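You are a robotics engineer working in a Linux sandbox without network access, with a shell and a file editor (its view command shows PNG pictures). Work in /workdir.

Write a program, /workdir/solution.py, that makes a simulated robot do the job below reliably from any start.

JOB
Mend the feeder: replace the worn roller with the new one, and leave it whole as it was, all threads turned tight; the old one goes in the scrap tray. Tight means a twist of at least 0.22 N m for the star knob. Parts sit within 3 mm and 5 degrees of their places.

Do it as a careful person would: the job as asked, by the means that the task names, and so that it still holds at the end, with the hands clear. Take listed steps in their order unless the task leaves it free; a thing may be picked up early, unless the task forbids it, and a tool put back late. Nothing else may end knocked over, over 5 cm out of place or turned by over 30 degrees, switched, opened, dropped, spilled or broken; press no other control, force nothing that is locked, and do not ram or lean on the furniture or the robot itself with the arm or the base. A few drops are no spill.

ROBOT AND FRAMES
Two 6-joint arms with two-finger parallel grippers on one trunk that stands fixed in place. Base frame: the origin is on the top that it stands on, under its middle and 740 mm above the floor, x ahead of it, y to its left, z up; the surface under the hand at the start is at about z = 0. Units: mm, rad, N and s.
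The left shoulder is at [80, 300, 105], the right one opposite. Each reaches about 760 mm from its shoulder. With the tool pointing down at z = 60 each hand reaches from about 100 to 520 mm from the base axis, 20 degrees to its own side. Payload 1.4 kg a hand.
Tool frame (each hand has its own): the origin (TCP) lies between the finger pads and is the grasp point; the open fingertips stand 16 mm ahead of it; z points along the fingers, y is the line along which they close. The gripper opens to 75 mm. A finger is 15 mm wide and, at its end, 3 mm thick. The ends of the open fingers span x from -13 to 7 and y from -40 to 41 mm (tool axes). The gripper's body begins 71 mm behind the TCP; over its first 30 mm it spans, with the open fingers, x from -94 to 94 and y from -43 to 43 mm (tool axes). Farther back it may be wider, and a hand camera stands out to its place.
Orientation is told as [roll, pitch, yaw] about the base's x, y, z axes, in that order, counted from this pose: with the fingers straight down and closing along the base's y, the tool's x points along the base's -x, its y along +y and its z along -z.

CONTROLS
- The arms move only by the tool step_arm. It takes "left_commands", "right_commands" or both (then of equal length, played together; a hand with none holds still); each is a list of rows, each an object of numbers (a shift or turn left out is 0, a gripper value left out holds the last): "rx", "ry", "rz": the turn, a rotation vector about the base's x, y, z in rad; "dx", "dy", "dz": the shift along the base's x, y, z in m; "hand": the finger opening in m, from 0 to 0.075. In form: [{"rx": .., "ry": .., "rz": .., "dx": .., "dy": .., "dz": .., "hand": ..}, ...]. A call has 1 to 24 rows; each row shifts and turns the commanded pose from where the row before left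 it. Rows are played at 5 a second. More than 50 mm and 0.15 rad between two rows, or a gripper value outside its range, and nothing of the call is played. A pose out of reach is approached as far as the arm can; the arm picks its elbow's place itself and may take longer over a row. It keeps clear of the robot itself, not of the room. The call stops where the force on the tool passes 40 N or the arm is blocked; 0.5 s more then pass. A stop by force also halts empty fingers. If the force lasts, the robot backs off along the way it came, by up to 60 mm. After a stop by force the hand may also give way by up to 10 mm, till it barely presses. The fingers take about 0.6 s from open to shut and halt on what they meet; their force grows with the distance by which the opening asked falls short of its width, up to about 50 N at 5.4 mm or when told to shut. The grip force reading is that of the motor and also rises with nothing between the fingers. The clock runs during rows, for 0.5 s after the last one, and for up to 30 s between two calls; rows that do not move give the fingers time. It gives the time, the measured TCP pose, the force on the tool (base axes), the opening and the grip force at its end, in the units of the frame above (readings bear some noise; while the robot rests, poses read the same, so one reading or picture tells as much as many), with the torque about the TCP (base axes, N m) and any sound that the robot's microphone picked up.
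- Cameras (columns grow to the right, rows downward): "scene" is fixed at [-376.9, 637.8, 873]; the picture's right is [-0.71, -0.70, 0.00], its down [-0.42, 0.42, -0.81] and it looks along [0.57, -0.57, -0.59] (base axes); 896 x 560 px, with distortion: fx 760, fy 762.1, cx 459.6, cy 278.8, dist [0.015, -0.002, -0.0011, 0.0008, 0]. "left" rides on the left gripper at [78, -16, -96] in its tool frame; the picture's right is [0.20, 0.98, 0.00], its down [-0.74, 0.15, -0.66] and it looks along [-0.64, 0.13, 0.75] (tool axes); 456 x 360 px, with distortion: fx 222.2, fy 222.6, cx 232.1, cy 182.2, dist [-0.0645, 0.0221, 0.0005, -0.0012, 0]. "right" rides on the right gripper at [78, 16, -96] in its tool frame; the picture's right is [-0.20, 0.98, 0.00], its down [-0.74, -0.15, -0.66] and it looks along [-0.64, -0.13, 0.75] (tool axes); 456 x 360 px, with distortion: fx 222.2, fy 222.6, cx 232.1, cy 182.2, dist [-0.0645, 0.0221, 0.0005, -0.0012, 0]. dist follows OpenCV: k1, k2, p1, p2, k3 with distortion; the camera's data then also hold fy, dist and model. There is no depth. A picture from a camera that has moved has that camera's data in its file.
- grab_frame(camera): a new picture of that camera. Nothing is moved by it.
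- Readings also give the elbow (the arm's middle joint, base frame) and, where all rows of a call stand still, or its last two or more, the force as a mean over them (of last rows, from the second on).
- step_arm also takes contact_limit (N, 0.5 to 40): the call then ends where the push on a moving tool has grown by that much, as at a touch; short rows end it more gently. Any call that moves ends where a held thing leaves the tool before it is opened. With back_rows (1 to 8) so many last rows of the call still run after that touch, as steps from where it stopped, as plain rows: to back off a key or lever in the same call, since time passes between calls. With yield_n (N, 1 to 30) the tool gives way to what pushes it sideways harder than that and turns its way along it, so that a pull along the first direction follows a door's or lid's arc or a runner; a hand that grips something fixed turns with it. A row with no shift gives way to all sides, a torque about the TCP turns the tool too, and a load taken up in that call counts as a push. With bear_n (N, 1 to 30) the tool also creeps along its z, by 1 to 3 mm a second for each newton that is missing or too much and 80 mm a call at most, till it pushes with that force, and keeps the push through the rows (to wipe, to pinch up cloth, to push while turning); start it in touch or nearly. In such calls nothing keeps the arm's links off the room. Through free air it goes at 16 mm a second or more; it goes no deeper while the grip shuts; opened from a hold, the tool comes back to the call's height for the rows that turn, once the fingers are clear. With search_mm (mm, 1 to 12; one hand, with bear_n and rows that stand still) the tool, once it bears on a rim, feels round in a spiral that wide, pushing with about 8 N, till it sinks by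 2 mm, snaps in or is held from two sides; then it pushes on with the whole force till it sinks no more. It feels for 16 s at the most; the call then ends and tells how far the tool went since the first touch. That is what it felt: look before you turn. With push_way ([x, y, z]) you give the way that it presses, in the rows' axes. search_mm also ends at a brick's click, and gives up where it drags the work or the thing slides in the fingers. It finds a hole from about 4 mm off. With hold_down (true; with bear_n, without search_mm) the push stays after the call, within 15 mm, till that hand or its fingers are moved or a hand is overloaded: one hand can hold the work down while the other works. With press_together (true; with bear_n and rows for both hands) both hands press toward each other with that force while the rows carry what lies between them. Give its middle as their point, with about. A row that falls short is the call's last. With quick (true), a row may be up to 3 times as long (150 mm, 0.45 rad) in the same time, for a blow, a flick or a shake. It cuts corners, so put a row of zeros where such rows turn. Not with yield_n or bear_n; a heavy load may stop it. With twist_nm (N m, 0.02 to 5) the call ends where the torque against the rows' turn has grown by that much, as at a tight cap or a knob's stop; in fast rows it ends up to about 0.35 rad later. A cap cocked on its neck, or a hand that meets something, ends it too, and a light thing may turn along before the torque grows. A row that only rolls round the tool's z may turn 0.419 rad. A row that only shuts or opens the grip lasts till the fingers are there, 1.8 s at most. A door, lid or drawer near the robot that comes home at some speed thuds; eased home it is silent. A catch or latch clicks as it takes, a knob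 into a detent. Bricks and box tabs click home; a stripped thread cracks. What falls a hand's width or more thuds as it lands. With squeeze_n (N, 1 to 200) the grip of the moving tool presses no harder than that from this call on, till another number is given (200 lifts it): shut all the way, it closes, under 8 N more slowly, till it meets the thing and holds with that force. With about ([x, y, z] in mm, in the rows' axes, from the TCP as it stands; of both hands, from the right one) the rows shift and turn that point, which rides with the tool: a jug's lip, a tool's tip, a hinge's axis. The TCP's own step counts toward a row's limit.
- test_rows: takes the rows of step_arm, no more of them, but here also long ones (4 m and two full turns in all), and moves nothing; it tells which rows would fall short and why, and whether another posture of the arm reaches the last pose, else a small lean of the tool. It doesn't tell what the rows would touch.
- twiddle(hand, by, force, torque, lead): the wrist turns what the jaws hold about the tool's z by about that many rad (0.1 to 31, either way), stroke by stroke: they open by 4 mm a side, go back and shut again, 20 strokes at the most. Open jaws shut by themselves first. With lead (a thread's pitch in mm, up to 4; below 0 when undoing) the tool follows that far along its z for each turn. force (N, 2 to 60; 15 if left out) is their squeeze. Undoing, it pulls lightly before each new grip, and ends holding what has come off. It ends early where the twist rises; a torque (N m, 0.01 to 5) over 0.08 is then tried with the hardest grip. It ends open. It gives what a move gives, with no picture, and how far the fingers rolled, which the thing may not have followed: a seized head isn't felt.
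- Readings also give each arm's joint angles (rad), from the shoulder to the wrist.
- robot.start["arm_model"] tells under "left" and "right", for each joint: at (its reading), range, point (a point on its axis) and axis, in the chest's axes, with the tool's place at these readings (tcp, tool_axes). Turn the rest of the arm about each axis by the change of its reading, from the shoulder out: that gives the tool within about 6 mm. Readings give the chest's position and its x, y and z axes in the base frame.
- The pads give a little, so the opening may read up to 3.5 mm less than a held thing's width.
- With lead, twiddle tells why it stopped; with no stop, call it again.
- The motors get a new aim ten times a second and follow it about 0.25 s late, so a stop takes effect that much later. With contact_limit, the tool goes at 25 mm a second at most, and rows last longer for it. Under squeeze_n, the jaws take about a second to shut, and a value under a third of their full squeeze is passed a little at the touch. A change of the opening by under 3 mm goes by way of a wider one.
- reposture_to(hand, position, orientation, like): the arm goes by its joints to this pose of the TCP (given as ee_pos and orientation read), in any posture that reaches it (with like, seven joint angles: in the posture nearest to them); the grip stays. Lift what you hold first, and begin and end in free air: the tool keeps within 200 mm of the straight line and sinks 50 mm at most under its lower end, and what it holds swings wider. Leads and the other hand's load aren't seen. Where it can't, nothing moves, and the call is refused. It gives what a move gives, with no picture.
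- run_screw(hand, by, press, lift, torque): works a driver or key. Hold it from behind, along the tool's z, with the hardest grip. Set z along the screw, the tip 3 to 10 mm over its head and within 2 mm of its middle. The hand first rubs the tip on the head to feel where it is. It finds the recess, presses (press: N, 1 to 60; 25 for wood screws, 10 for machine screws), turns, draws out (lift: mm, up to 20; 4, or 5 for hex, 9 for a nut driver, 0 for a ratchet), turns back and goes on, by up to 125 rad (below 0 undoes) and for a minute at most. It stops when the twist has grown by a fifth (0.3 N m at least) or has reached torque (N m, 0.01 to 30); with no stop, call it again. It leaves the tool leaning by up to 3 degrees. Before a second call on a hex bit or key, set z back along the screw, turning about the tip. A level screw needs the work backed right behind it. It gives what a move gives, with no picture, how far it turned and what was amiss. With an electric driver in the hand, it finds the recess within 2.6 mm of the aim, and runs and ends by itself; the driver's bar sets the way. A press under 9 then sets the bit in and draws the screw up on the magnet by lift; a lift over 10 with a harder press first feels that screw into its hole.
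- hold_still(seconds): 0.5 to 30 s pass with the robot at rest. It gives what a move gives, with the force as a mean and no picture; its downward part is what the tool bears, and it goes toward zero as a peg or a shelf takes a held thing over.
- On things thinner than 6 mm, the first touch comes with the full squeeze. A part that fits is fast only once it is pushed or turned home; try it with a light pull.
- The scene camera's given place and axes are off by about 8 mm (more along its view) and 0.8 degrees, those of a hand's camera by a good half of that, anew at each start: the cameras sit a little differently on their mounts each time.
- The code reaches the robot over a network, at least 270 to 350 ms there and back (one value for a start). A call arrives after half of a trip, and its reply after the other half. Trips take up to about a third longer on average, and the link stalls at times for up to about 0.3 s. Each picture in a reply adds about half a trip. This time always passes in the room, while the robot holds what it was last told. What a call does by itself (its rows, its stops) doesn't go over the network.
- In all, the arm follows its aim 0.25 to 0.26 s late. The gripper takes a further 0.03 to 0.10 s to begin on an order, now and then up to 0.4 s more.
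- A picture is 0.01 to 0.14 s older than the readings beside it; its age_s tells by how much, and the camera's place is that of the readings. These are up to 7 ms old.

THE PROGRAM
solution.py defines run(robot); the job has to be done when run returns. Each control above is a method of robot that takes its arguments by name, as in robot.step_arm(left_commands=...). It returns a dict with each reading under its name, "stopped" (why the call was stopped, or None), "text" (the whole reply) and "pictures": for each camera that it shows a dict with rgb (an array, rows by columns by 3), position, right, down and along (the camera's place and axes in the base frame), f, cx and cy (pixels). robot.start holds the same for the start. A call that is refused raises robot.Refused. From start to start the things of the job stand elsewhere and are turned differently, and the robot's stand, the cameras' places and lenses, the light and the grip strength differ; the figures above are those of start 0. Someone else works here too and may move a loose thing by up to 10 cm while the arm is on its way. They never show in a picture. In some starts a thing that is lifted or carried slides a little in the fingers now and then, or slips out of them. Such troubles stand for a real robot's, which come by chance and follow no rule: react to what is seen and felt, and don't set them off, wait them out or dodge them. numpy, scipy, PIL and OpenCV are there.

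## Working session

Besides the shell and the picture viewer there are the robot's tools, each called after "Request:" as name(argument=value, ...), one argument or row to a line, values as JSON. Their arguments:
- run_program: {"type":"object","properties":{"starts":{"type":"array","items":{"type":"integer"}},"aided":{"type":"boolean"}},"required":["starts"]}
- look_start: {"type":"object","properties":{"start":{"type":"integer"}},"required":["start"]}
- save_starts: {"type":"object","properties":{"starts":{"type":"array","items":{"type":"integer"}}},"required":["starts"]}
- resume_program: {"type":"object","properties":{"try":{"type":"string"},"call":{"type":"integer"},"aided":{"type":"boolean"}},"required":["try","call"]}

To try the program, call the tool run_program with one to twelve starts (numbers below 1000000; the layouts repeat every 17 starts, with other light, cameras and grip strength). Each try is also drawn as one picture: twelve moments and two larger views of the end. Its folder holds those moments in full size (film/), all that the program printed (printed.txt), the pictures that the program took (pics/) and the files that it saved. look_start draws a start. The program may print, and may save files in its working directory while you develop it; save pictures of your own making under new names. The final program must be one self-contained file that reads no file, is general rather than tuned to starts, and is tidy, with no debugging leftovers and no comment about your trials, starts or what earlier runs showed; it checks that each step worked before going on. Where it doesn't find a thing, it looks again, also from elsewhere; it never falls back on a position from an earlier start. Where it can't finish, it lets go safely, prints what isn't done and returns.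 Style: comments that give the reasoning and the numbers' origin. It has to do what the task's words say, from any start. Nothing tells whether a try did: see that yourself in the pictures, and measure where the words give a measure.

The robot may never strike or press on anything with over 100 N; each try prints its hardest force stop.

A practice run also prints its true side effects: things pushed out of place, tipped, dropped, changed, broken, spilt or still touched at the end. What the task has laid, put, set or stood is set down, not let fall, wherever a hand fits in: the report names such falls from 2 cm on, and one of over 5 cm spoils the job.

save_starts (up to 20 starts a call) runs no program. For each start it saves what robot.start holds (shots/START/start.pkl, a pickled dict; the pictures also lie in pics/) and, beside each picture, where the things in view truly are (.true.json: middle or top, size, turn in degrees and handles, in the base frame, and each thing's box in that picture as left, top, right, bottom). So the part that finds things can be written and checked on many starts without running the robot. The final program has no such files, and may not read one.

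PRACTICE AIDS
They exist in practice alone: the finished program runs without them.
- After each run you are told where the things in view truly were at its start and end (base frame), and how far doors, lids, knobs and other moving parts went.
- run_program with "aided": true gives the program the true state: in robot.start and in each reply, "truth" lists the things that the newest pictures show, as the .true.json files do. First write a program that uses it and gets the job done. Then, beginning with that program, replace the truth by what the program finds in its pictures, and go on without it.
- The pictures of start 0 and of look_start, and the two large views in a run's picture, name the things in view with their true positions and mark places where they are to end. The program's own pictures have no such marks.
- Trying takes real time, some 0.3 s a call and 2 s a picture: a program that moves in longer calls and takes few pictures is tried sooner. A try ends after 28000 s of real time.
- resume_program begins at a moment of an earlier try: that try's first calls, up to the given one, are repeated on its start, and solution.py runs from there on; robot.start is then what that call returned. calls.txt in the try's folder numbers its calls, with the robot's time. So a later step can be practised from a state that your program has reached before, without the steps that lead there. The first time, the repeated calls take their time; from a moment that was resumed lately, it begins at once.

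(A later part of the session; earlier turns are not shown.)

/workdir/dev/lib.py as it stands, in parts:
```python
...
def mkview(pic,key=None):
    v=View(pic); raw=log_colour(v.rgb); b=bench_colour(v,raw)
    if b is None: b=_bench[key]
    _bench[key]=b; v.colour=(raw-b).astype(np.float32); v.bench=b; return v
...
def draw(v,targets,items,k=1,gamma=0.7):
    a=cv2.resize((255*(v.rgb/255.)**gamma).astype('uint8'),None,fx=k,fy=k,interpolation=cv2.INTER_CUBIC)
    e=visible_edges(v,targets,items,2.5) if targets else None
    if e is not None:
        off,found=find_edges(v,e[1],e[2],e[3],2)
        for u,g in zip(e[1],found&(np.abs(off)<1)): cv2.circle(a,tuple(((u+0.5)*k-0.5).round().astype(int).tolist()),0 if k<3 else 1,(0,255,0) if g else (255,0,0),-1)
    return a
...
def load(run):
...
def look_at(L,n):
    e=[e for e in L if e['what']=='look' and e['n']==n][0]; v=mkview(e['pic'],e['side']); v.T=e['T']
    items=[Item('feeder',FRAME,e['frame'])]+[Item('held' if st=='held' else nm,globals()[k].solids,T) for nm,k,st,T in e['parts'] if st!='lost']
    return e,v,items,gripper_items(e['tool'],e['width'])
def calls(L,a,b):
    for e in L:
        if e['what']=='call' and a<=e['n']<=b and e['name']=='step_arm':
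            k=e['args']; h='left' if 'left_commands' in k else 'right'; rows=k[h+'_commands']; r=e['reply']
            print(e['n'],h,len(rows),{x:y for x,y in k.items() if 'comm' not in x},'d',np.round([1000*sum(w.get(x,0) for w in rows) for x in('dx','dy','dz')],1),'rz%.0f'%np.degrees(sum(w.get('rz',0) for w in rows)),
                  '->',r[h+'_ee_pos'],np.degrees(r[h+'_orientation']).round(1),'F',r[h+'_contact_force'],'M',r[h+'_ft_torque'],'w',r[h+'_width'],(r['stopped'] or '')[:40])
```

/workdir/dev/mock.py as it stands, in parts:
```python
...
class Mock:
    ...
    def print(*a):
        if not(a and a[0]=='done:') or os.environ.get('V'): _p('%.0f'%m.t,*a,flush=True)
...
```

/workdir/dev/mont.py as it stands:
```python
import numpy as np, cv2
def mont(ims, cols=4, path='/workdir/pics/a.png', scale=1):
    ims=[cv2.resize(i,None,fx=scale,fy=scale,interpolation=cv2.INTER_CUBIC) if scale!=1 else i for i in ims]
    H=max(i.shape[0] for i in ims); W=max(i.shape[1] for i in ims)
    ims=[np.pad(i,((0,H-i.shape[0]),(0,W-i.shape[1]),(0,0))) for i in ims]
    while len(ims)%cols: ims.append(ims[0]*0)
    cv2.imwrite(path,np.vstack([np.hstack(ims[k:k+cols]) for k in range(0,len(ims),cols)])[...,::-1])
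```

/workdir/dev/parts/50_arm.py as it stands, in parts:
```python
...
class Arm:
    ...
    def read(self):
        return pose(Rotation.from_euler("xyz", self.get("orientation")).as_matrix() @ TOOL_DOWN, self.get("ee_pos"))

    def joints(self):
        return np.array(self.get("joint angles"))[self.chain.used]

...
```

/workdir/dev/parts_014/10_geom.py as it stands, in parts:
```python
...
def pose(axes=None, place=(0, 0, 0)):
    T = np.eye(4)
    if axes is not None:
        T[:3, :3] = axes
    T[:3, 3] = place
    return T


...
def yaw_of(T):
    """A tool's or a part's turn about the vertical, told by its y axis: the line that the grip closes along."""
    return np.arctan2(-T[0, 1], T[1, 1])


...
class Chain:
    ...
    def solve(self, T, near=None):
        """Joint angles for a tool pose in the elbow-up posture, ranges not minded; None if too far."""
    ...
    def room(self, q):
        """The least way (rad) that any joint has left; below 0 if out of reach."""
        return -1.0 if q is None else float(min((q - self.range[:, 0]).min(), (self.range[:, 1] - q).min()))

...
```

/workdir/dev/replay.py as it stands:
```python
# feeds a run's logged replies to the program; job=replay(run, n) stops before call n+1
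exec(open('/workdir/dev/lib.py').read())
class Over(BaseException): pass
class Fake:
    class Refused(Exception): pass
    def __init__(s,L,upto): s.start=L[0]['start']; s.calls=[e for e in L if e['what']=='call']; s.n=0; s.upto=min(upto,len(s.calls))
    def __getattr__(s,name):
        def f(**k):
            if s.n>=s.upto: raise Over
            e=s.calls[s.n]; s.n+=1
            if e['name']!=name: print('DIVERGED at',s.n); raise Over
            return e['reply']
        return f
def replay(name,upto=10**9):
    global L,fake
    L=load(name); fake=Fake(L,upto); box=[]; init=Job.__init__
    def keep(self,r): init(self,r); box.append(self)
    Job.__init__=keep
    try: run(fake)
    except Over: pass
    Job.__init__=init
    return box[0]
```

Request:
run_program(
  starts=[25,26,27,28],
)

```text
start 25: the program ran to its end; ended at 691 s after 277 calls; force stops 0; side effects: none; picture: runs/015_start25/film.png
truly, at the start (base frame, mm): rubber roller middle [320.0, 360.0, 43.0], turned -90.0 degrees; brass collar middle [320.0, 360.0, 73.0], turned -90.0 degrees; new roller middle [211.0, 426.0, 21.0], turned 131.0 degrees; brass collar middle [320.0, 300.0, 73.0], turned -90.0 degrees; rubber roller middle [320.0, 240.0, 43.0], turned -90.0 degrees; brass collar middle [320.0, 240.0, 73.0], turned -90.0 degrees; bridge bar middle [320.0, 300.0, 90.0], turned -90.0 degrees; star knob middle [320.0, 415.0, 110.0], turned -90.0 degrees; star knob middle [320.0, 185.0, 110.0], turned -90.0 degrees; worn roller middle [320.0, 300.0, 43.0], turned -90.0 degrees; leaflet middle [516.0, 328.0, 133.0], turned -73.0 degrees; edge band roll middle [650.0, -200.0, 11.0], turned -65.0 degrees; scrap tray middle [223.0, 20.0, 18.0], turned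 -50.0 degrees
truly, at the end (base frame, mm): rubber roller middle [320.0, 360.0, 43.0], turned -90.0 degrees; brass collar middle [320.0, 360.0, 73.0], turned -90.0 degrees; new roller middle [320.0, 300.0, 43.0], turned 157.0 degrees; brass collar middle [320.0, 300.0, 73.0], turned -88.0 degrees; rubber roller middle [320.0, 240.0, 43.0], turned -90.0 degrees; brass collar middle [320.0, 240.0, 73.0], turned -90.0 degrees; bridge bar middle [320.0, 301.0, 90.0], turned -90.0 degrees; star knob middle [320.0, 415.0, 110.0], turned -41.0 degrees; star knob middle [320.0, 185.0, 110.0], turned -26.0 degrees; worn roller middle [225.0, 15.0, 25.0], turned -75.0 degrees; leaflet middle [516.0, 328.0, 133.0], turned -73.0 degrees
134 #46 done: take off the left knob
246 #78 done: take off the right knob
275 #94 done: take off the bar
304 #110 done: take off the collar
336 #129 done: put the worn roller in the scrap tray
369 #148 done: put on the new roller
402 #169 done: put on the collar
450 #199 done: put on the bar
563 #236 done: put on the right knob
688 #276 done: put on the left knob
691 #277 END real 1589 cpu 40

start 26: the program ran to its end; ended at 390 s after 158 calls; force stops 0; side effects: none; picture: runs/015_start26/film.png
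truly, at the start (base frame, mm): rubber roller middle [320.0, 360.0, 43.0], turned -90.0 degrees; brass collar middle [320.0, 360.0, 73.0], turned -90.0 degrees; new roller middle [134.0, 441.0, 21.0], turned 156.0 degrees; brass collar middle [320.0, 300.0, 73.0], turned -90.0 degrees; rubber roller middle [320.0, 240.0, 43.0], turned -90.0 degrees; brass collar middle [320.0, 240.0, 73.0], turned -90.0 degrees; bridge bar middle [320.0, 300.0, 90.0], turned -90.0 degrees; star knob middle [320.0, 415.0, 110.0], turned -90.0 degrees; star knob middle [320.0, 185.0, 110.0], turned -90.0 degrees; worn roller middle [320.0, 300.0, 43.0], turned -90.0 degrees; leaflet middle [620.0, 294.0, 133.0], turned -93.0 degrees; edge band roll middle [650.0, -200.0, 11.0], turned -65.0 degrees; scrap tray middle [155.0, 48.0, 18.0], turned -67.0 degrees
truly, at the end (base frame, mm): rubber roller middle [157.0, 8.0, 27.0], turned 24.0 degrees; brass collar middle [144.0, 41.0, 18.0], turned 94.0 degrees; new roller middle [134.0, 441.0, 21.0], turned 156.0 degrees; brass collar middle [223.0, 346.0, 9.0], turned -14.0 degrees; rubber roller middle [320.0, 240.0, 43.0], turned -90.0 degrees; brass collar middle [320.0, 240.0, 73.0], turned -90.0 degrees; bridge bar middle [193.0, 598.0, 7.0], turned -91.0 degrees; star knob middle [270.0, 494.0, 13.0], turned -15.0 degrees; worn roller middle [320.0, 300.0, 43.0], turned -94.0 degrees
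138 #48 done: take off the left knob
248 #80 done: take off the right knob
280 #99 done: take off the bar
308 #115 done: take off the collar
323 #122 the worn roller slipped out of the fingers
361 #145 the worn roller is not seen in the tray
371 #149 the worn roller is not where it was
383 #155 the fingers closed to 30 mm on the worn roller
385 #157 no hand can get hold of the worn roller
385 #157 no hand can get hold of the worn roller
385 #157 giving up, as no hand can get hold of the worn roller; not done: put the worn roller in the scrap tray, put on the new roller, put on the collar, put on the bar, put on the right knob, put on the left knob
390 #158 END real 1157 cpu 39

start 27: the program ran to its end; ended at 35 s after 13 calls; force stops 0; side effects: none; picture: runs/015_start27/film.png
truly, at the start (base frame, mm): rubber roller middle [370.0, 110.0, 43.0], turned -90.0 degrees; new roller middle [354.0, 341.0, 21.0], turned 130.0 degrees; rubber roller middle [370.0, -10.0, 43.0], turned -90.0 degrees; bridge bar middle [370.0, 50.0, 90.0], turned -90.0 degrees; star knob middle [370.0, 165.0, 110.0], turned -90.0 degrees; star knob middle [370.0, -65.0, 110.0], turned -90.0 degrees; worn roller middle [370.0, 50.0, 43.0], turned -90.0 degrees; scrap tray top [209.0, -226.0, 4.0], turned -54.0 degrees; scrap tray middle [209.0, -226.0, 18.0], turned -54.0 degrees; leaflet middle [623.0, 18.0, 133.0], turned -86.0 degrees; edge band roll middle [700.0, -450.0, 11.0], turned -65.0 degrees
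truly, at the end (base frame, mm): rubber roller middle [370.0, 110.0, 43.0], turned -90.0 degrees; brass collar middle [370.0, 110.0, 73.0], turned -90.0 degrees; new roller middle [354.0, 341.0, 21.0], turned 130.0 degrees; brass collar middle [370.0, 50.0, 73.0], turned -90.0 degrees; rubber roller middle [370.0, -10.0, 43.0], turned -90.0 degrees; brass collar middle [370.0, -10.0, 73.0], turned -90.0 degrees; bridge bar middle [370.0, 50.0, 90.0], turned -90.0 degrees; star knob middle [370.0, 165.0, 110.0], turned -90.0 degrees; star knob middle [370.0, -65.0, 110.0], turned -90.0 degrees; worn roller middle [370.0, 50.0, 43.0], turned -90.0 degrees; scrap tray top [209.0, -226.0, 4.0], turned -54.0 degrees; scrap tray middle [209.0, -226.0, 18.0], turned -54.0 degrees
29 #12 giving up, as the left hand was stopped on its way; not done: mend the feeder
35 #13 END real 79 cpu 7

start 28: the program ran to its end; ended at 46 s after 22 calls; force stops 0; side effects: none; picture: runs/015_start28/film.png
truly, at the start (base frame, mm): rubber roller middle [320.0, 260.0, 43.0], turned -90.0 degrees; brass collar middle [320.0, 260.0, 73.0], turned -90.0 degrees; new roller middle [255.0, 461.0, 21.0], turned -178.0 degrees; brass collar middle [320.0, 200.0, 73.0], turned -90.0 degrees; rubber roller middle [320.0, 140.0, 43.0], turned -90.0 degrees; brass collar middle [320.0, 140.0, 73.0], turned -90.0 degrees; bridge bar middle [320.0, 200.0, 90.0], turned -90.0 degrees; star knob middle [320.0, 315.0, 110.0], turned -90.0 degrees; star knob middle [320.0, 85.0, 110.0], turned -90.0 degrees; worn roller middle [320.0, 200.0, 43.0], turned -90.0 degrees; scrap tray top [275.0, -47.0, 4.0], turned -104.0 degrees; leaflet middle [597.0, 171.0, 133.0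], turned -109.0 degrees; edge band roll middle [650.0, -300.0, 11.0], turned -65.0 degrees; scrap tray middle [275.0, -47.0, 18.0], turned -104.0 degrees
truly, at the end (base frame, mm): rubber roller middle [320.0, 260.0, 43.0], turned -90.0 degrees; brass collar middle [320.0, 260.0, 73.0], turned -90.0 degrees; new roller middle [255.0, 461.0, 21.0], turned -178.0 degrees; brass collar middle [320.0, 200.0, 73.0], turned -90.0 degrees; rubber roller middle [320.0, 140.0, 43.0], turned -90.0 degrees; brass collar middle [320.0, 140.0, 73.0], turned -90.0 degrees; bridge bar middle [320.0, 200.0, 90.0], turned -90.0 degrees; star knob middle [320.0, 315.0, 110.0], turned -90.0 degrees; star knob middle [320.0, 85.0, 110.0], turned -90.0 degrees; worn roller middle [320.0, 200.0, 43.0], turned -90.0 degrees; scrap tray top [275.0, -47.0, 4.0], turned -104.0 degrees
41 #21 giving up, as the left hand's camera does not make out the feeder; not done: mend the feeder
46 #22 END real 117 cpu 7
```

```bash
cd /workdir; cut -c1-200 runs/015_start27/trace.txt; echo; cut -c1-200 runs/015_start28/trace.txt; echo; grep -v STATE runs/015_start26/trace.txt | cut -c1-200 | sed -n '1,12p'; grep -v STATE runs/015_start26/trace.txt | cut -c1-200 | awk '$1>=275'
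```

```text
26 #11      look left fixed 0.86/381 moved [ 1.2 -0.2 -0.4] [ 2.7  2.5 -1.4]
29 #12 giving up, as the left hand was stopped on its way; not done: mend the feeder
35 #13 END real 79 cpu 7

21 #11      look left NOT FIXED 0.22/90 moved [0. 0. 0.] [0. 0. 0.]
25 #13      look left NOT FIXED 0.01/3 moved [0. 0. 0.] [0. 0. 0.]
31 #15      look left NOT FIXED 0.33/61 moved [0. 0. 0.] [0. 0. 0.]
35 #17      look left NOT FIXED 0.20/45 moved [0. 0. 0.] [0. 0. 0.]
38 #19      look left NOT FIXED 0.10/23 moved [0. 0. 0.] [0. 0. 0.]
41 #21      look left NOT FIXED 0.23/91 moved [0. 0. 0.] [0. 0. 0.]
41 #21 giving up, as the left hand's camera does not make out the feeder; not done: mend the feeder
46 #22 END real 117 cpu 7

20 #11      look left fixed 0.83/434 moved [ 6.1 -7.3  1.2] [-0.5 -1.6  1.9]
24 #13      look left fixed 0.81/263 moved [ 0.9 -0.7 -0.3] [-0.1 -0.2  0.1]
29 #15      look left fixed 0.83/327 moved [-0.1  0.8  0.2] [ 0.1 -0.2  0.1]
29 #15    calibrate left -> _  
29 #16    sighted new roller _ -> False  
29 #16    sighted new roller _ -> True  
29 #16    sighted scrap tray _ -> False  
29 #16    sighted scrap tray _ -> False  
29 #16    sighted scrap tray _ -> True  
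29 #16    winder left knob -> W(left,0,90)  
36 #18      look left fixed 0.97/351 moved [ 0.7 -0.6  0.4] [-0.2 -0.2 -0.2]
38 #20      look left fixed 0.95/352 moved [-0.4  0.1 -0.1] [ 0.1 -0.   0. ]
280 #99      look left NOT FIXED 0.00/0 moved [0. 0. 0.] [0. 0. 0.]
280 #99    track bar _ -> True  
280 #99    put left <[195.0, 600.0, 0.0] y90 t0> -> None  
280 #99 done: take off the bar
280 #99    plan collar _ _ None -> (left,<[0.0, 0.0, 20.0] y-0 t0>)  
286 #101      look left fixed 0.93/597 moved [-0.3  0.4  0.5] [-0.2 -0.   0. ]
289 #103      look left fixed 0.88/648 moved [-0.2 -0.3  0.4] [-0.  -0.1  0. ]
295 #107      look left fixed 0.93/607 moved [ 0.3  0.6 -0.2] [ 0.1 -0.   0.1] held 0.81 [ 0.22  0.16 -0.   -0.   -0.   -0.  ]
295 #107    take left collar <[0.0, 0.0, 20.0] y-0 t0> -> None  
299 #108    carry left _ -> (_,<[225.0, 345.0, 0.0] y75 t0>)  
299 #109      look left fixed 0.93/318 moved [-0.1 -0.4  0.7] [-0.  -0.2 -0.3] held 1.00 [ 0.26  0.11 -0.02 -0.   -0.    0.  ]
308 #115      look left fixed 0.95/292 moved [-0.2  0.3 -0.1] [-0.   0.   0.1]
308 #115    track collar _ -> True  
308 #115    put left <[225.0, 345.0, 0.0] y75 t0> -> None  
308 #115 done: take off the collar
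308 #115    plan worn roller _ _ None -> (left,<[0.0, 0.0, 37.0] y75 t0>)  
311 #117      look left fixed 0.94/399 moved [0.1 0.7 0.4] [-0.1 -0.   0.1]
315 #119      look left fixed 0.93/413 moved [ 0.3  0.5 -0.1] [-0.2 -0.1  0.1]
323 #122 the worn roller slipped out of the fingers
324 #123    STOP stopped in row 1 (left hand): the held thing left the tool; the commanded pose is now the measured one
325 #125      look left fixed 0.92/354 moved [0.  0.2 0.3] [ 0.1  0.  -0.1]
325 #125    sighted worn roller _ -> True  
325 #125    search worn roller -> None  
325 #125    plan worn roller _ _ None -> (left,<[-0.0, -2.2, 39.8] y90 t10>)  
329 #127      look left fixed 0.70/306 moved [-0.2 -0.4  0.2] [-0.2  0.1  0.2]
329 #127    track worn roller _ -> True  
332 #129      look left fixed 0.67/251 moved [-0.1 -1.5  0.1] [-0.1  0.  -0.2]
332 #129    track worn roller _ -> True  
340 #136      look left NOT FIXED 0.44/151 moved [0. 0. 0.] [0. 0. 0.] held 0.90 [ 26.83   0.35 -10.42   0.09   0.1   -0.  ]
340 #136    take left worn roller <[-0.0, -2.2, 39.8] y90 t10> -> None  2.4s
350 #138    carry left _ -> (_,<[151.6, 46.8, 3.1] y-165 t0>)  
350 #139      look left NOT FIXED 0.00/0 moved [0. 0. 0.] [0. 0. 0.] held 0.04 [ 27.58   0.25 -10.18   0.09  -0.04  -0.08]
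350 #139    track scrap tray _ -> True  
361 #145      look left NOT FIXED 0.00/0 moved [0. 0. 0.] [0. 0. 0.]
361 #145    sighted worn roller _ -> False  
361 #145    track worn roller _ -> False  
361 #145    put left <[154.0, 47.6, 3.1] y-165 t0> -> None  
361 #145 the worn roller is not seen in the tray
361 #146      look left NOT FIXED 0.00/0 moved [0. 0. 0.] [0. 0. 0.]
361 #146    sighted worn roller _ -> False  
361 #147    sighted worn roller _ -> True  2.2s
361 #147    search worn roller -> None  3.1s
361 #147    plan worn roller _ _ None -> (left,<[0.0, 0.0, 37.0] y-0 t0>)  
371 #149      look left fixed 0.75/366 moved [-0.2 -0.6  1. ] [-0.1 -0.1 -0.2]
371 #149    sighted worn roller _ -> True  
371 #149    track worn roller _ -> False  
371 #149 the worn roller is not where it was
371 #149    plan worn roller _ _ None -> (left,<[0.6, -2.1, 39.8] y105 t10>)  
377 #151      look left fixed 0.63/265 moved [ 0.3 -1.4  0.6] [ 0.1  0.1 -0.1]
377 #151    track worn roller _ -> True  
380 #153      look left fixed 0.62/220 moved [-0.2 -0.1  0.1] [-0.2  0.1  0. ]
380 #153    track worn roller _ -> True  
383 #155 the fingers closed to 30 mm on the worn roller
385 #157    plan worn roller _ _ None -> None  
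385 #157    plan worn roller _ _ -> None  
385 #157    plan worn roller _ _ -> None  
385 #157 no hand can get hold of the worn roller
385 #157    plan worn roller _ _ None -> None  
385 #157    plan worn roller _ _ -> None  
385 #157    plan worn roller _ _ -> None  
385 #157 no hand can get hold of the worn roller
385 #157 giving up, as no hand can get hold of the worn roller; not done: put the worn roller in the scrap tray, put on the new roller, put on the collar, put on the bar, put on the right knob, put on
390 #158 END real 1157 cpu 39
```

View /workdir/runs/015_start26/film.png

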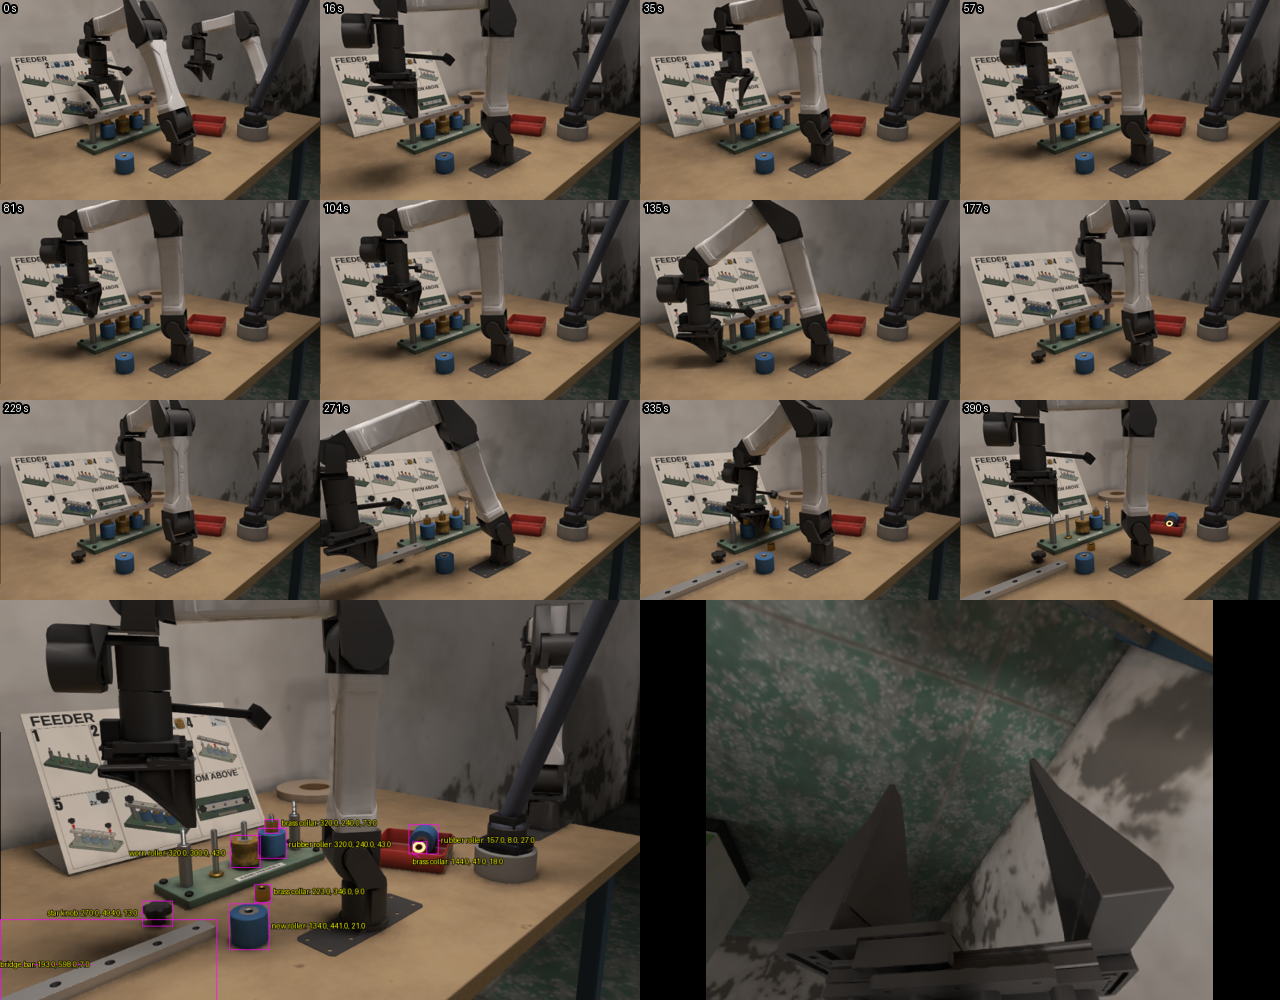

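```bash
cd /workdir; cat > /tmp/t.py <<'EOF'
exec(open('/workdir/dev/replay.py').read())
L=load('015_start27'); calls(L,0,13)
for e in L:
    if e['what']=='call' and e['n']==12: print(e['reply']['text'][:900])
    if e['what']=='look': print(e['frame'])
L=load('015_start28'); calls(L,0,13)
ims=[]
for e in L:
    if e['what']=='look':
        print(e['frame'][:3,3],np.degrees(yaw_of(e['frame'])))
        _,v,items,hand=look_at(L,e['n']); ims.append(draw(v,items,items+hand))
sc=[e['reply']['pictures']['scene'] for e in L if e['what']=='call' and 'scene' in e['reply'].get('pictures',{})]
v=mkview(sc[0]); a=draw(v,items,items); v=mkview(L[0]['start']['pictures']['scene']); b=draw(v,items,items)
mont([np.hstack([a,b]),np.hstack(ims[:4])],1,scale=0.8)
L=load('015_start26'); calls(L,118,124)
for e in L:
    if e['what']=='call' and e['n'] in(122,123): print(e['reply']['text'][:500])
EOF
python3 /tmp/t.py
```

```text
1 left 3 {} d [ 0.1 -0.  59.4] rz-0 -> [401.1, 296.0, 160.6] [-0.4 -3.5  0.1] F [5.8, -1.9, 0.8] M [0.0, -0.07, 0.03] w 75.0 
2 left 16 {} d [-224.4  187.    10.3] rz57 -> [176.0, 486.0, 176.1] [ 0.   0.1 57. ] F [1.5, 1.1, 0.2] M [0.01, -0.06, 0.0] w 75.0 
3 right 3 {} d [ 1.5  0.  59.3] rz0 -> [399.4, -296.7, 173.7] [ 0.4 -5.5 -0.1] F [-2.0, 1.0, -3.7] M [0.0, -0.02, -0.1] w 75.0 
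4 right 15 {} d [-224.1 -186.3   -2.7] rz-57 -> [176.8, -483.5, 176.7] [ -0.1   0.  -57.4] F [1.3, -1.7, 1.8] M [-0.01, -0.01, 0.07] w 75.0 
6 left 1 {} d [0. 0. 0.] rz0 -> [175.9, 485.8, 176.1] [ 0.   0.1 57.1] F [0.2, 0.6, 0.5] M [0.02, -0.05, -0.06] w 30.0 
8 left 1 {} d [0. 0. 0.] rz0 -> [175.9, 485.8, 176.1] [ 0.   0.1 57.1] F [0.1, -0.5, -0.2] M [0.05, -0.01, -0.03] w 75.0 
10 left 24 {} d [ 153.9 -413.2   -2.5] rz-98 -> [333.8, 63.6, 177.3] [ -0.2  -8.2 -40.2] F [-4.6, 3.9, -3.3] M [-0.17, -0.2, 0.0] w 75.0 
12 left 10 {} d [ 6.8 66.4  0.4] rz56 -> [334.4, 82.8, 171.6] [ -0.7  -5.9 -26.7] F [-1.0, 0.5, -2.2] M [-0.14, -0.17, -0.02] w 75.0 
13 left 24 {} d [-166.5  422.9    4. ] rz85 -> [161.9, 514.1, 179.6] [ 0.3 -2.4 59.1] F [2.4, 3.5, 2.2] M [0.0, -0.02, -0.03] w 75.0 
[[  1.    -0.     0.   367.71]
 [  0.     1.     0.    37.56]
 [  0.     0.     1.    -0.  ]
 [  0.     0.     0.     1.  ]]
t: 29.0
left_ee_pos: [334.4, 82.8, 171.6]
left_orientation: [-0.012, -0.103, -0.466]
left_contact_force: [-1.0, 0.5, -2.2]
left_ft_torque: [-0.14, -0.17, -0.02]
left_width: 75.0
left_finger_force: 0.1
left_joint angles: [0.649, 0.408, 0.0, 1.129, 1.499, 1.578, 0.183]
left_elbow: [160.0, 223.9, 347.0]
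left hand out of reach, approached as far as the arm can: row 5 (row 5: joint 4 at its end (1 is at the shoulder); short by 8.0 mm and 0.122 rad)
right_ee_pos: [176.4, -483.0, 176.5]
right_orientation: [-0.002, 0.002, -1.002]
right_contact_force: [3.0, -1.4, 1.3]
right_ft_torque: [-0.01, -0.02, -0.01]
right_width: 75.0
right_finger_force: 0.1
right_joint angles: [-1.002, -0.024, 0.0, 1.646, 1.522, 1.573, 0.0]
right_elbow: [66.8, -311.1, 369.1]
left joints allow a turn about the tool's z of: [2.269, -1.92]
chest position: [0.0, -0.0, 105.0]
chest axes: [[1.0, 0.0, 0.0], [0.0, 1.0, 0.0], [0.0,
1 left 3 {} d [-0.2  0.  59.4] rz-0 -> [395.0, 295.7, 185.2] [-0.4 -6.9  0.1] F [-2.1, 0.1, -3.3] M [0.01, -0.09, 0.0] w 74.9 
2 left 15 {} d [-217.9  187.3  -13.5] rz57 -> [180.1, 484.0, 177.4] [-0.1 -0.4 57.3] F [2.8, 1.8, 2.4] M [-0.04, 0.0, 0.05] w 74.9 
3 right 3 {} d [ 1.5  0.  59.3] rz0 -> [394.2, -294.9, 179.9] [ 0.4 -6.3  0.2] F [-3.4, 0.4, -4.0] M [0.02, -0.08, -0.01] w 74.9 
4 right 15 {} d [-218.8 -188.1   -8.5] rz-58 -> [179.3, -487.1, 176.7] [ -0.1   0.1 -58.1] F [3.3, -3.5, 2.5] M [-0.05, -0.01, -0.02] w 74.9 
6 left 1 {} d [0. 0. 0.] rz0 -> [179.1, 483.4, 177.2] [-0.1 -0.2 57.4] F [0.8, -1.1, 0.4] M [0.01, -0.03, 0.04] w 30.4 
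8 left 1 {} d [0. 0. 0.] rz0 -> [179.1, 483.5, 177.2] [-0.1 -0.2 57.4] F [1.3, 0.1, 0.6] M [0.02, 0.03, 0.01] w 74.9 
10 left 14 {} d [ 209.6 -170.7   -3.3] rz-56 -> [384.2, 310.8, 171.9] [ 0.  -4.5  1.6] F [-4.3, 0.0, -2.8] M [-0.04, 0.03, 0.0] w 74.9 
12 left 11 {} d [-7.7 65.3  5.1] rz58 -> [381.1, 377.5, 176.1] [-2.3 -2.4 59.4] F [2.6, 0.2, 1.3] M [0.05, 0.01, 0.01] w 74.9 
[413.93 312.47  -0.  ] 3.673260463672891
[413.93 312.47  -0.  ] 3.673260463672891
[413.93 312.47  -0.  ] 3.673260463672891
[413.93 312.47  -0.  ] 3.673260463672891
[413.93 312.47  -0.  ] 3.673260463672891
[413.93 312.47  -0.  ] 3.673260463672891
118 left 4 {'contact_limit': 20} d [ -4.6  -2.1 -64.4] rz-0 -> [318.9, 298.1, 59.0] [ 2.   0.4 73.5] F [-0.1, 0.1, 3.1] M [0.0, 0.05, -0.01] w 66.0 
120 left 1 {} d [-0.5  2.  -2.7] rz-0 -> [318.6, 298.9, 55.5] [ 2.3 -0.1 73.5] F [-0.7, 0.4, 0.4] M [-0.06, 0.03, -0.01] w 66.0 
121 left 1 {} d [0. 0. 0.] rz0 -> [319.1, 299.2, 55.4] [ 2.2 -0.2 73.5] F [1.4, 1.0, 2.2] M [-0.01, 0.11, 0.03] w 46.0 
122 left 6 {'contact_limit': 30} d [ 3.9  0.7 84.4] rz0 -> [321.1, 298.9, 133.5] [ 2.2 -0.6 73.5] F [1.2, 0.5, -0.4] M [0.0, -0.02, -0.01] w 0.0 
123 left 1 {} d [ 1.7 -0.5 -4. ] rz-0 -> [321.6, 299.2, 133.7] [ 2.1 -0.7 73.5] F [0.0, 0.3, 0.9] M [-0.03, 0.0, 0.0] w 0.0 stopped in row 1 (left hand): the held t
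124 left 1 {} d [0. 0. 0.] rz0 -> [321.6, 299.1, 133.7] [ 2.1 -0.7 73.5] F [-0.7, 0.7, -0.3] M [-0.03, 0.02, 0.02] w 48.2 
t: 322.8
left_ee_pos: [321.1, 298.9, 133.5]
left_orientation: [0.039, -0.01, 1.282]
left_contact_force: [1.2, 0.5, -0.4]
left_ft_torque: [0.0, -0.02, -0.01]
left_width: 0.0
left_finger_force: 41.9
left_joint angles: [-0.136, 0.044, 0.0, 1.745, 1.382, 1.595, 1.147]
left_elbow: [91.0, 304.1, 368.9]
right_ee_pos: [175.8, -484.6, 175.9]
right_orientation: [0.002, -0.009, -1.005]
right_contact_force: [0.2, -0.1, 0.4]
right_ft_torque: [-0.04, -0.01, 0.0]
right_width: 75.0
right_finger_force: 0.1
right
t: 323.7
left_ee_pos: [321.6, 299.2, 133.7]
left_orientation: [0.037, -0.012, 1.283]
left_contact_force: [0.0, 0.3, 0.9]
left_ft_torque: [-0.03, 0.0, 0.0]
left_width: 0.0
left_finger_force: 41.1
left_joint angles: [-0.134, 0.045, 0.0, 1.744, 1.382, 1.597, 1.148]
left_elbow: [92.2, 304.0, 368.9]
right_ee_pos: [175.8, -484.6, 175.9]
right_orientation: [0.002, -0.009, -1.005]
right_contact_force: [-0.1, -0.6, 0.2]
right_ft_torque: [-0.03, 0.0, 0.02]
right_width: 75.0
right_finger_force: 0.1
right_j
```

View /workdir/pics/a.png

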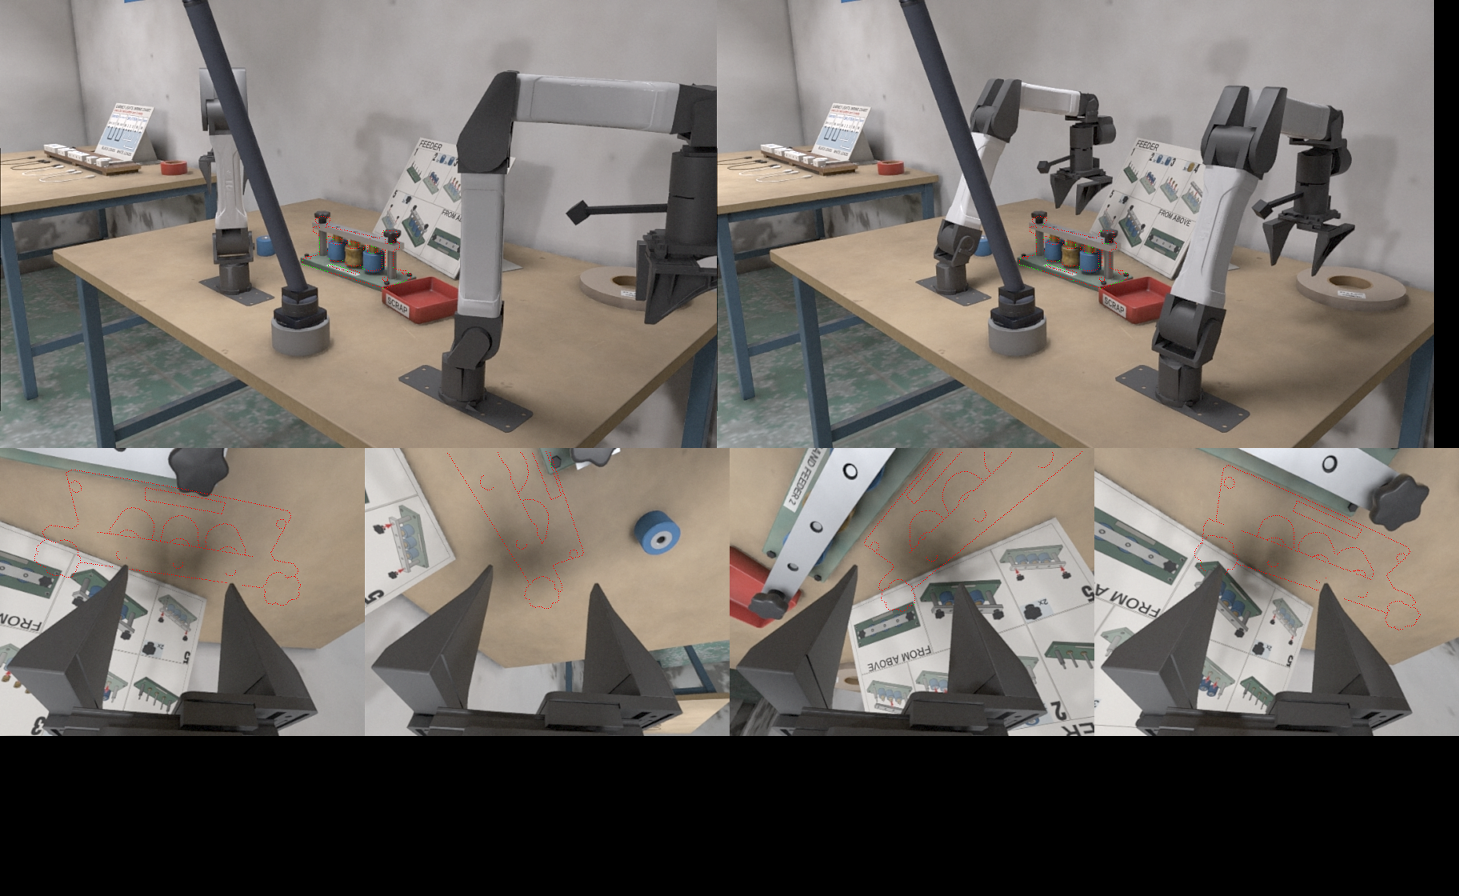

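```bash
cd /workdir; cat > /tmp/t.py <<'EOF'
exec(open('/workdir/dev/lib.py').read())
import os
for run in sorted(os.listdir('/workdir/runs')):
    if run<'013': continue
    L=load(run); st=L[0]['start']
    class K: reading=st
    arms={h:Arm(K,h) for h in('left','right')}; cmd={h:arms[h].read() for h in arms}; D=[]; rooms=[]; DQ=[]
    if run=='015_start27': print(arms['left'].chain.range)
    for e in L:
        if e['what']!='call' or e['name']!='step_arm': continue
        k=e['args']; h='left' if 'left_commands' in k else 'right'; a=arms[h]; q=a.joints(); rr=[]
        for r in k[h+'_commands']:
            cmd[h]=pose(rot([r['rx'],r['ry'],r['rz']])@cmd[h][:3,:3],cmd[h][:3,3]+1000*np.array([r['dx'],r['dy'],r['dz']]))
            q=a.chain.solve(cmd[h],q); rr.append(a.chain.room(q))
        K.reading=e['reply']; short='out of reach' in e['reply']['text']
        if short or min(rr)<0.004: print('  ',run,e['n'],'SHORT' if short else 'ok',np.round(rr,3)[:12])
        rooms.append(min(rr))
        if e['reply']['stopped'] or short: cmd[h]=a.read()
        else: D.append(np.concatenate(gap(a.read(),cmd[h]))*[1,1,1,57,57,57]); DQ.append(q-a.chain.solve(a.read(),q))
    D=np.array(D); print(run,'cmd-read mean',D.mean(0),'sd',D.std(0),'dq',np.round(1000*np.mean(DQ,0)),np.round(1000*np.std(DQ,0)))
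EOF
python3 /tmp/t.py
```

```text
013_start0 cmd-read mean [-1.4   0.05 -2.28  0.16  0.16  0.16] sd [1.96 1.34 7.35 0.4  0.84 0.35] dq [ -1.   0.  12. -11.  -4.  -1.] [ 4. 16. 17. 20.  9.  8.]
013_start1 cmd-read mean [-0.14  1.62  1.97  0.22 -0.29  0.14] sd [1.37 2.43 4.69 0.57 0.49 0.34] dq [ 0. -4. -3.  1.  3.  0.] [ 4. 11. 16. 11.  5.  5.]
013_start3 cmd-read mean [-0.96  0.77 -1.24  0.02 -0.08 -0.31] sd [1.73 1.61 4.1  0.42 0.5  0.87] dq [-1. -4.  9. -6.  0. -6.] [ 5. 10. 14. 11.  6. 14.]
   013_start6 135 ok [-0.01 -0.02 -0.02 -0.02]
013_start6 cmd-read mean [-1.17 -0.98  0.97  0.08 -0.38 -0.18] sd [1.94 1.67 4.03 0.49 0.67 0.86] dq [ 6. -8.  6. -4.  3.  3.] [ 7. 12. 13. 10.  9. 15.]
014_start19 cmd-read mean [ 0.24  0.3   1.44  0.03 -0.28  0.06] sd [1.75 1.53 4.32 0.46 0.54 0.91] dq [-1. -4. -2.  0.  0. -0.] [ 5.  9. 13. 11.  7. 14.]
014_start21 cmd-read mean [ 0.55  2.26 -0.56 -0.08 -0.35  0.11] sd [1.74 2.23 4.12 0.39 0.49 0.89] dq [-8. -6.  9. -9.  0. -6.] [ 8. 11. 15. 12.  5. 14.]
   014_start22 58 ok [0.55 0.55 0.49 0.44 0.39 0.34 0.28 0.23 0.18 0.14 0.1  0.06]
014_start22 cmd-read mean [-0.31  0.66  1.43 -0.11 -0.37  0.13] sd [1.66 1.62 3.95 0.58 0.58 0.45] dq [ -2. -12.  11.  -8.  -2.  -3.] [ 4. 11. 14. 10.  6.  8.]
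   014_start24 147 ok [ 0.14 -0.   -0.   -0.  ]
   014_start24 149 ok [-0.01 -0.01  0.2   0.31  0.38  0.43  0.47  0.5   0.53  0.54  0.55  0.56]
   014_start24 179 ok [0.37 0.3  0.3  0.29 0.28 0.27 0.26 0.19 0.14 0.08 0.04 0.01]
   014_start24 210 ok [ 0.02  0.    0.   -0.  ]
014_start24 cmd-read mean [-0.88 -0.98  2.17 -0.05 -0.31  0.05] sd [1.65 1.61 5.18 0.54 0.59 0.61] dq [ 2. -8.  2. -0.  2.  3.] [ 5. 13. 15. 10.  5. 11.]
015_start25 cmd-read mean [-0.49  2.28  0.67  0.11 -0.22 -0.21] sd [1.64 2.41 4.08 0.46 0.62 0.75] dq [ -6.  -5.   3.  -0.   2. -10.] [ 7. 11. 14. 10.  8. 12.]
015_start26 cmd-read mean [ 0.32  0.42 -0.34  0.01 -0.31  0.08] sd [1.76 2.68 4.28 0.6  0.61 0.46] dq [-2. -3.  4. -6. -1. -1.] [ 4. 10. 13. 12.  8.  8.]
[[-2.58  3.02]
 [-1.54  2.06]
 [ 0.03  3.05]
 [-1.54  1.54]
 [ 0.03  3.11]
 [-2.06  2.06]]
   015_start27 2 ok [0.01 0.01 0.03 0.03 0.03 0.04 0.04 0.04 0.03 0.03 0.02 0.02]
   015_start27 6 ok [-0.]
   015_start27 8 ok [-0.]
   015_start27 10 ok [0.01 0.01 0.01 0.01 0.01 0.02 0.02 0.02 0.02 0.03 0.03 0.03]
   015_start27 12 SHORT [ 0.    0.   -0.01 -0.01 -0.01 -0.   -0.01 -0.01 -0.    0.01]
015_start27 cmd-read mean [-1.8  -1.37  1.95  0.14  0.11  0.01] sd [3.33 3.9  3.51 0.73 0.76 0.26] dq [ 2. -9.  3. 11. -1.  3.] [12. 12. 20. 19.  1.  9.]
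015_start28 cmd-read mean [-1.32  0.52  1.5   0.08 -0.23  0.11] sd [1.7  1.32 2.01 0.22 0.37 0.27] dq [-4. -7.  2.  1.  2. -3.] [ 4.  6. 10.  4.  3.  4.]
```

```bash
cd /workdir
cat > /tmp/t.py <<'EOF'
exec(open('/workdir/dev/lib.py').read())
import os
for run in sorted(os.listdir('/workdir/runs')):
    if run<'013': continue
    st=load(run)[0]['start']
    print(run,*[(st[h+'_ee_pos'],np.round(np.array(st[h+'_orientation'])*57.3,1).tolist()) for h in('left','right')])
L=load('015_start27'); st=L[0]['start']
class K: reading=st
a=Arm(K,'left'); cmd=a.read(); print(st['arm_model']['left']['tcp'],st['arm_model']['left']['at'],st['left_joint angles'])
for e in L:
    if e['what']!='call' or e['name']!='step_arm' or 'left_commands' not in e['args']: continue
    for r in e['args']['left_commands']:
        cmd=pose(rot([r['rx'],r['ry'],r['rz']])@cmd[:3,:3],cmd[:3,3]+1000*np.array([r['dx'],r['dy'],r['dz']])); q=a.chain.solve(cmd,a.joints())
        if e['n']==12: print(np.round(q,3).tolist(),cmd[:3,3])
    K.reading=e['reply']; print(e['n'],np.round(q,3).tolist(),a.joints().tolist(), np.round(a.chain.solve(a.read(),q),3).tolist())
EOF
python3 /tmp/t.py
```

```text
013_start0 ([398.4, 296.3, 121.0], [-0.4, 0.5, 0.1]) ([396.8, -296.6, 122.1], [0.4, 1.8, 0.7])
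013_start1 ([395.8, 295.9, 114.8], [-0.4, 1.1, 0.0]) ([397.3, -296.0, 120.7], [0.5, 1.6, 0.8])
013_start3 ([305.0, 296.6, 126.4], [-0.3, 0.7, 0.1]) ([396.8, -296.3, 121.0], [0.2, 1.8, -0.2])
013_start6 ([396.8, 295.4, 115.1], [-0.4, 0.9, 0.0]) ([398.1, -296.3, 120.4], [0.3, 1.5, -0.2])
014_start19 ([396.9, 296.2, 115.1], [-0.3, 0.8, 0.1]) ([397.1, -295.9, 120.5], [0.4, 1.7, -0.2])
014_start21 ([396.9, 295.8, 127.4], [-0.3, 1.0, 0.1]) ([396.7, -295.9, 126.0], [0.3, 1.4, 0.0])
014_start22 ([397.0, 295.8, 128.8], [-0.3, 1.0, 0.0]) ([398.6, -296.6, 127.6], [0.3, 1.1, 0.0])
014_start24 ([395.9, 296.2, 115.0], [-0.3, 1.1, 0.0]) ([397.2, -295.9, 120.6], [0.4, 1.7, -0.1])
015_start25 ([396.8, 296.3, 115.6], [-0.3, 0.9, 0.1]) ([396.8, -296.2, 121.0], [0.4, 1.8, -0.1])
015_start26 ([395.4, 295.8, 115.9], [-0.4, 1.3, 0.0]) ([396.5, -296.0, 121.5], [0.4, 1.8, -0.1])
015_start27 ([397.7, 295.7, 108.8], [-0.4, 0.7, 0.1]) ([397.1, -296.3, 120.4], [0.3, 1.8, -0.1])
015_start28 ([395.2, 296.3, 130.6], [-0.2, 1.3, 0.1]) ([393.8, -296.1, 125.7], [0.3, 1.7, 0.0])
[397.6, 295.8, 3.8] [0.00803, 0.43895, 0.0, 1.35368, 1.36048, 1.56416, 0.00925] [0.009, 0.44, 0.0, 1.354, 1.361, 1.564, 0.009]
1 [0.008, 0.397, 1.164, 1.517, 1.563, 0.009] [0.007, 0.405, 1.183, 1.491, 1.564, 0.009] [0.007, 0.406, 1.182, 1.492, 1.564, 0.009]
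2 [-1.013, -0.02, 1.634, 1.54, 1.57, -0.012] [-1.011, -0.016, 1.637, 1.522, 1.571, -0.016] [-1.01, -0.015, 1.637, 1.521, 1.571, -0.015]
6 [-1.013, -0.02, 1.634, 1.54, 1.57, -0.012] [-1.011, -0.016, 1.637, 1.522, 1.571, -0.014] [-1.01, -0.016, 1.638, 1.521, 1.571, -0.013]
8 [-1.013, -0.02, 1.634, 1.54, 1.57, -0.012] [-1.011, -0.016, 1.637, 1.522, 1.571, -0.014] [-1.01, -0.016, 1.638, 1.521, 1.571, -0.013]
10 [0.711, 0.436, 1.072, 1.532, 1.57, 0.004] [0.71, 0.433, 1.07, 1.496, 1.569, 0.009] [0.71, 0.433, 1.069, 1.497, 1.569, 0.008]
[0.711, 0.436, 1.072, 1.532, 1.57, 0.004] [327.26  69.5  175.93]
[0.711, 0.436, 1.072, 1.532, 1.57, 0.004] [327.26  69.5  175.93]
[0.674, 0.412, 1.099, 1.544, 1.575, 0.097] [326.34  82.53 178.22]
[0.642, 0.403, 1.114, 1.548, 1.575, 0.186] [327.88  90.43 177.89]
[0.609, 0.392, 1.133, 1.551, 1.573, 0.273] [329.23  98.31 177.56]
[0.575, 0.371, 1.164, 1.538, 1.569, 0.36] [331.72 105.3  177.13]
[0.54, 0.356, 1.188, 1.544, 1.564, 0.446] [331.35 114.06 176.95]
[0.504, 0.338, 1.216, 1.543, 1.552, 0.531] [331.62 121.04 176.81]
[0.468, 0.318, 1.246, 1.54, 1.544, 0.616] [332.23 128.83 176.59]
[0.432, 0.296, 1.279, 1.529, 1.534, 0.7] [334.08 135.88 176.28]
12 [0.432, 0.296, 1.279, 1.529, 1.534, 0.7] [0.649, 0.408, 1.129, 1.499, 1.578, 0.183] [0.65, 0.41, 1.128, 1.5, 1.578, 0.183]
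13 [-1.263, 0.204, 1.381, 1.562, 1.55, 0.495] [-1.11, 0.016, 1.585, 1.499, 1.573, -0.079] [-1.111, 0.015, 1.586, 1.498, 1.573, -0.079]
```

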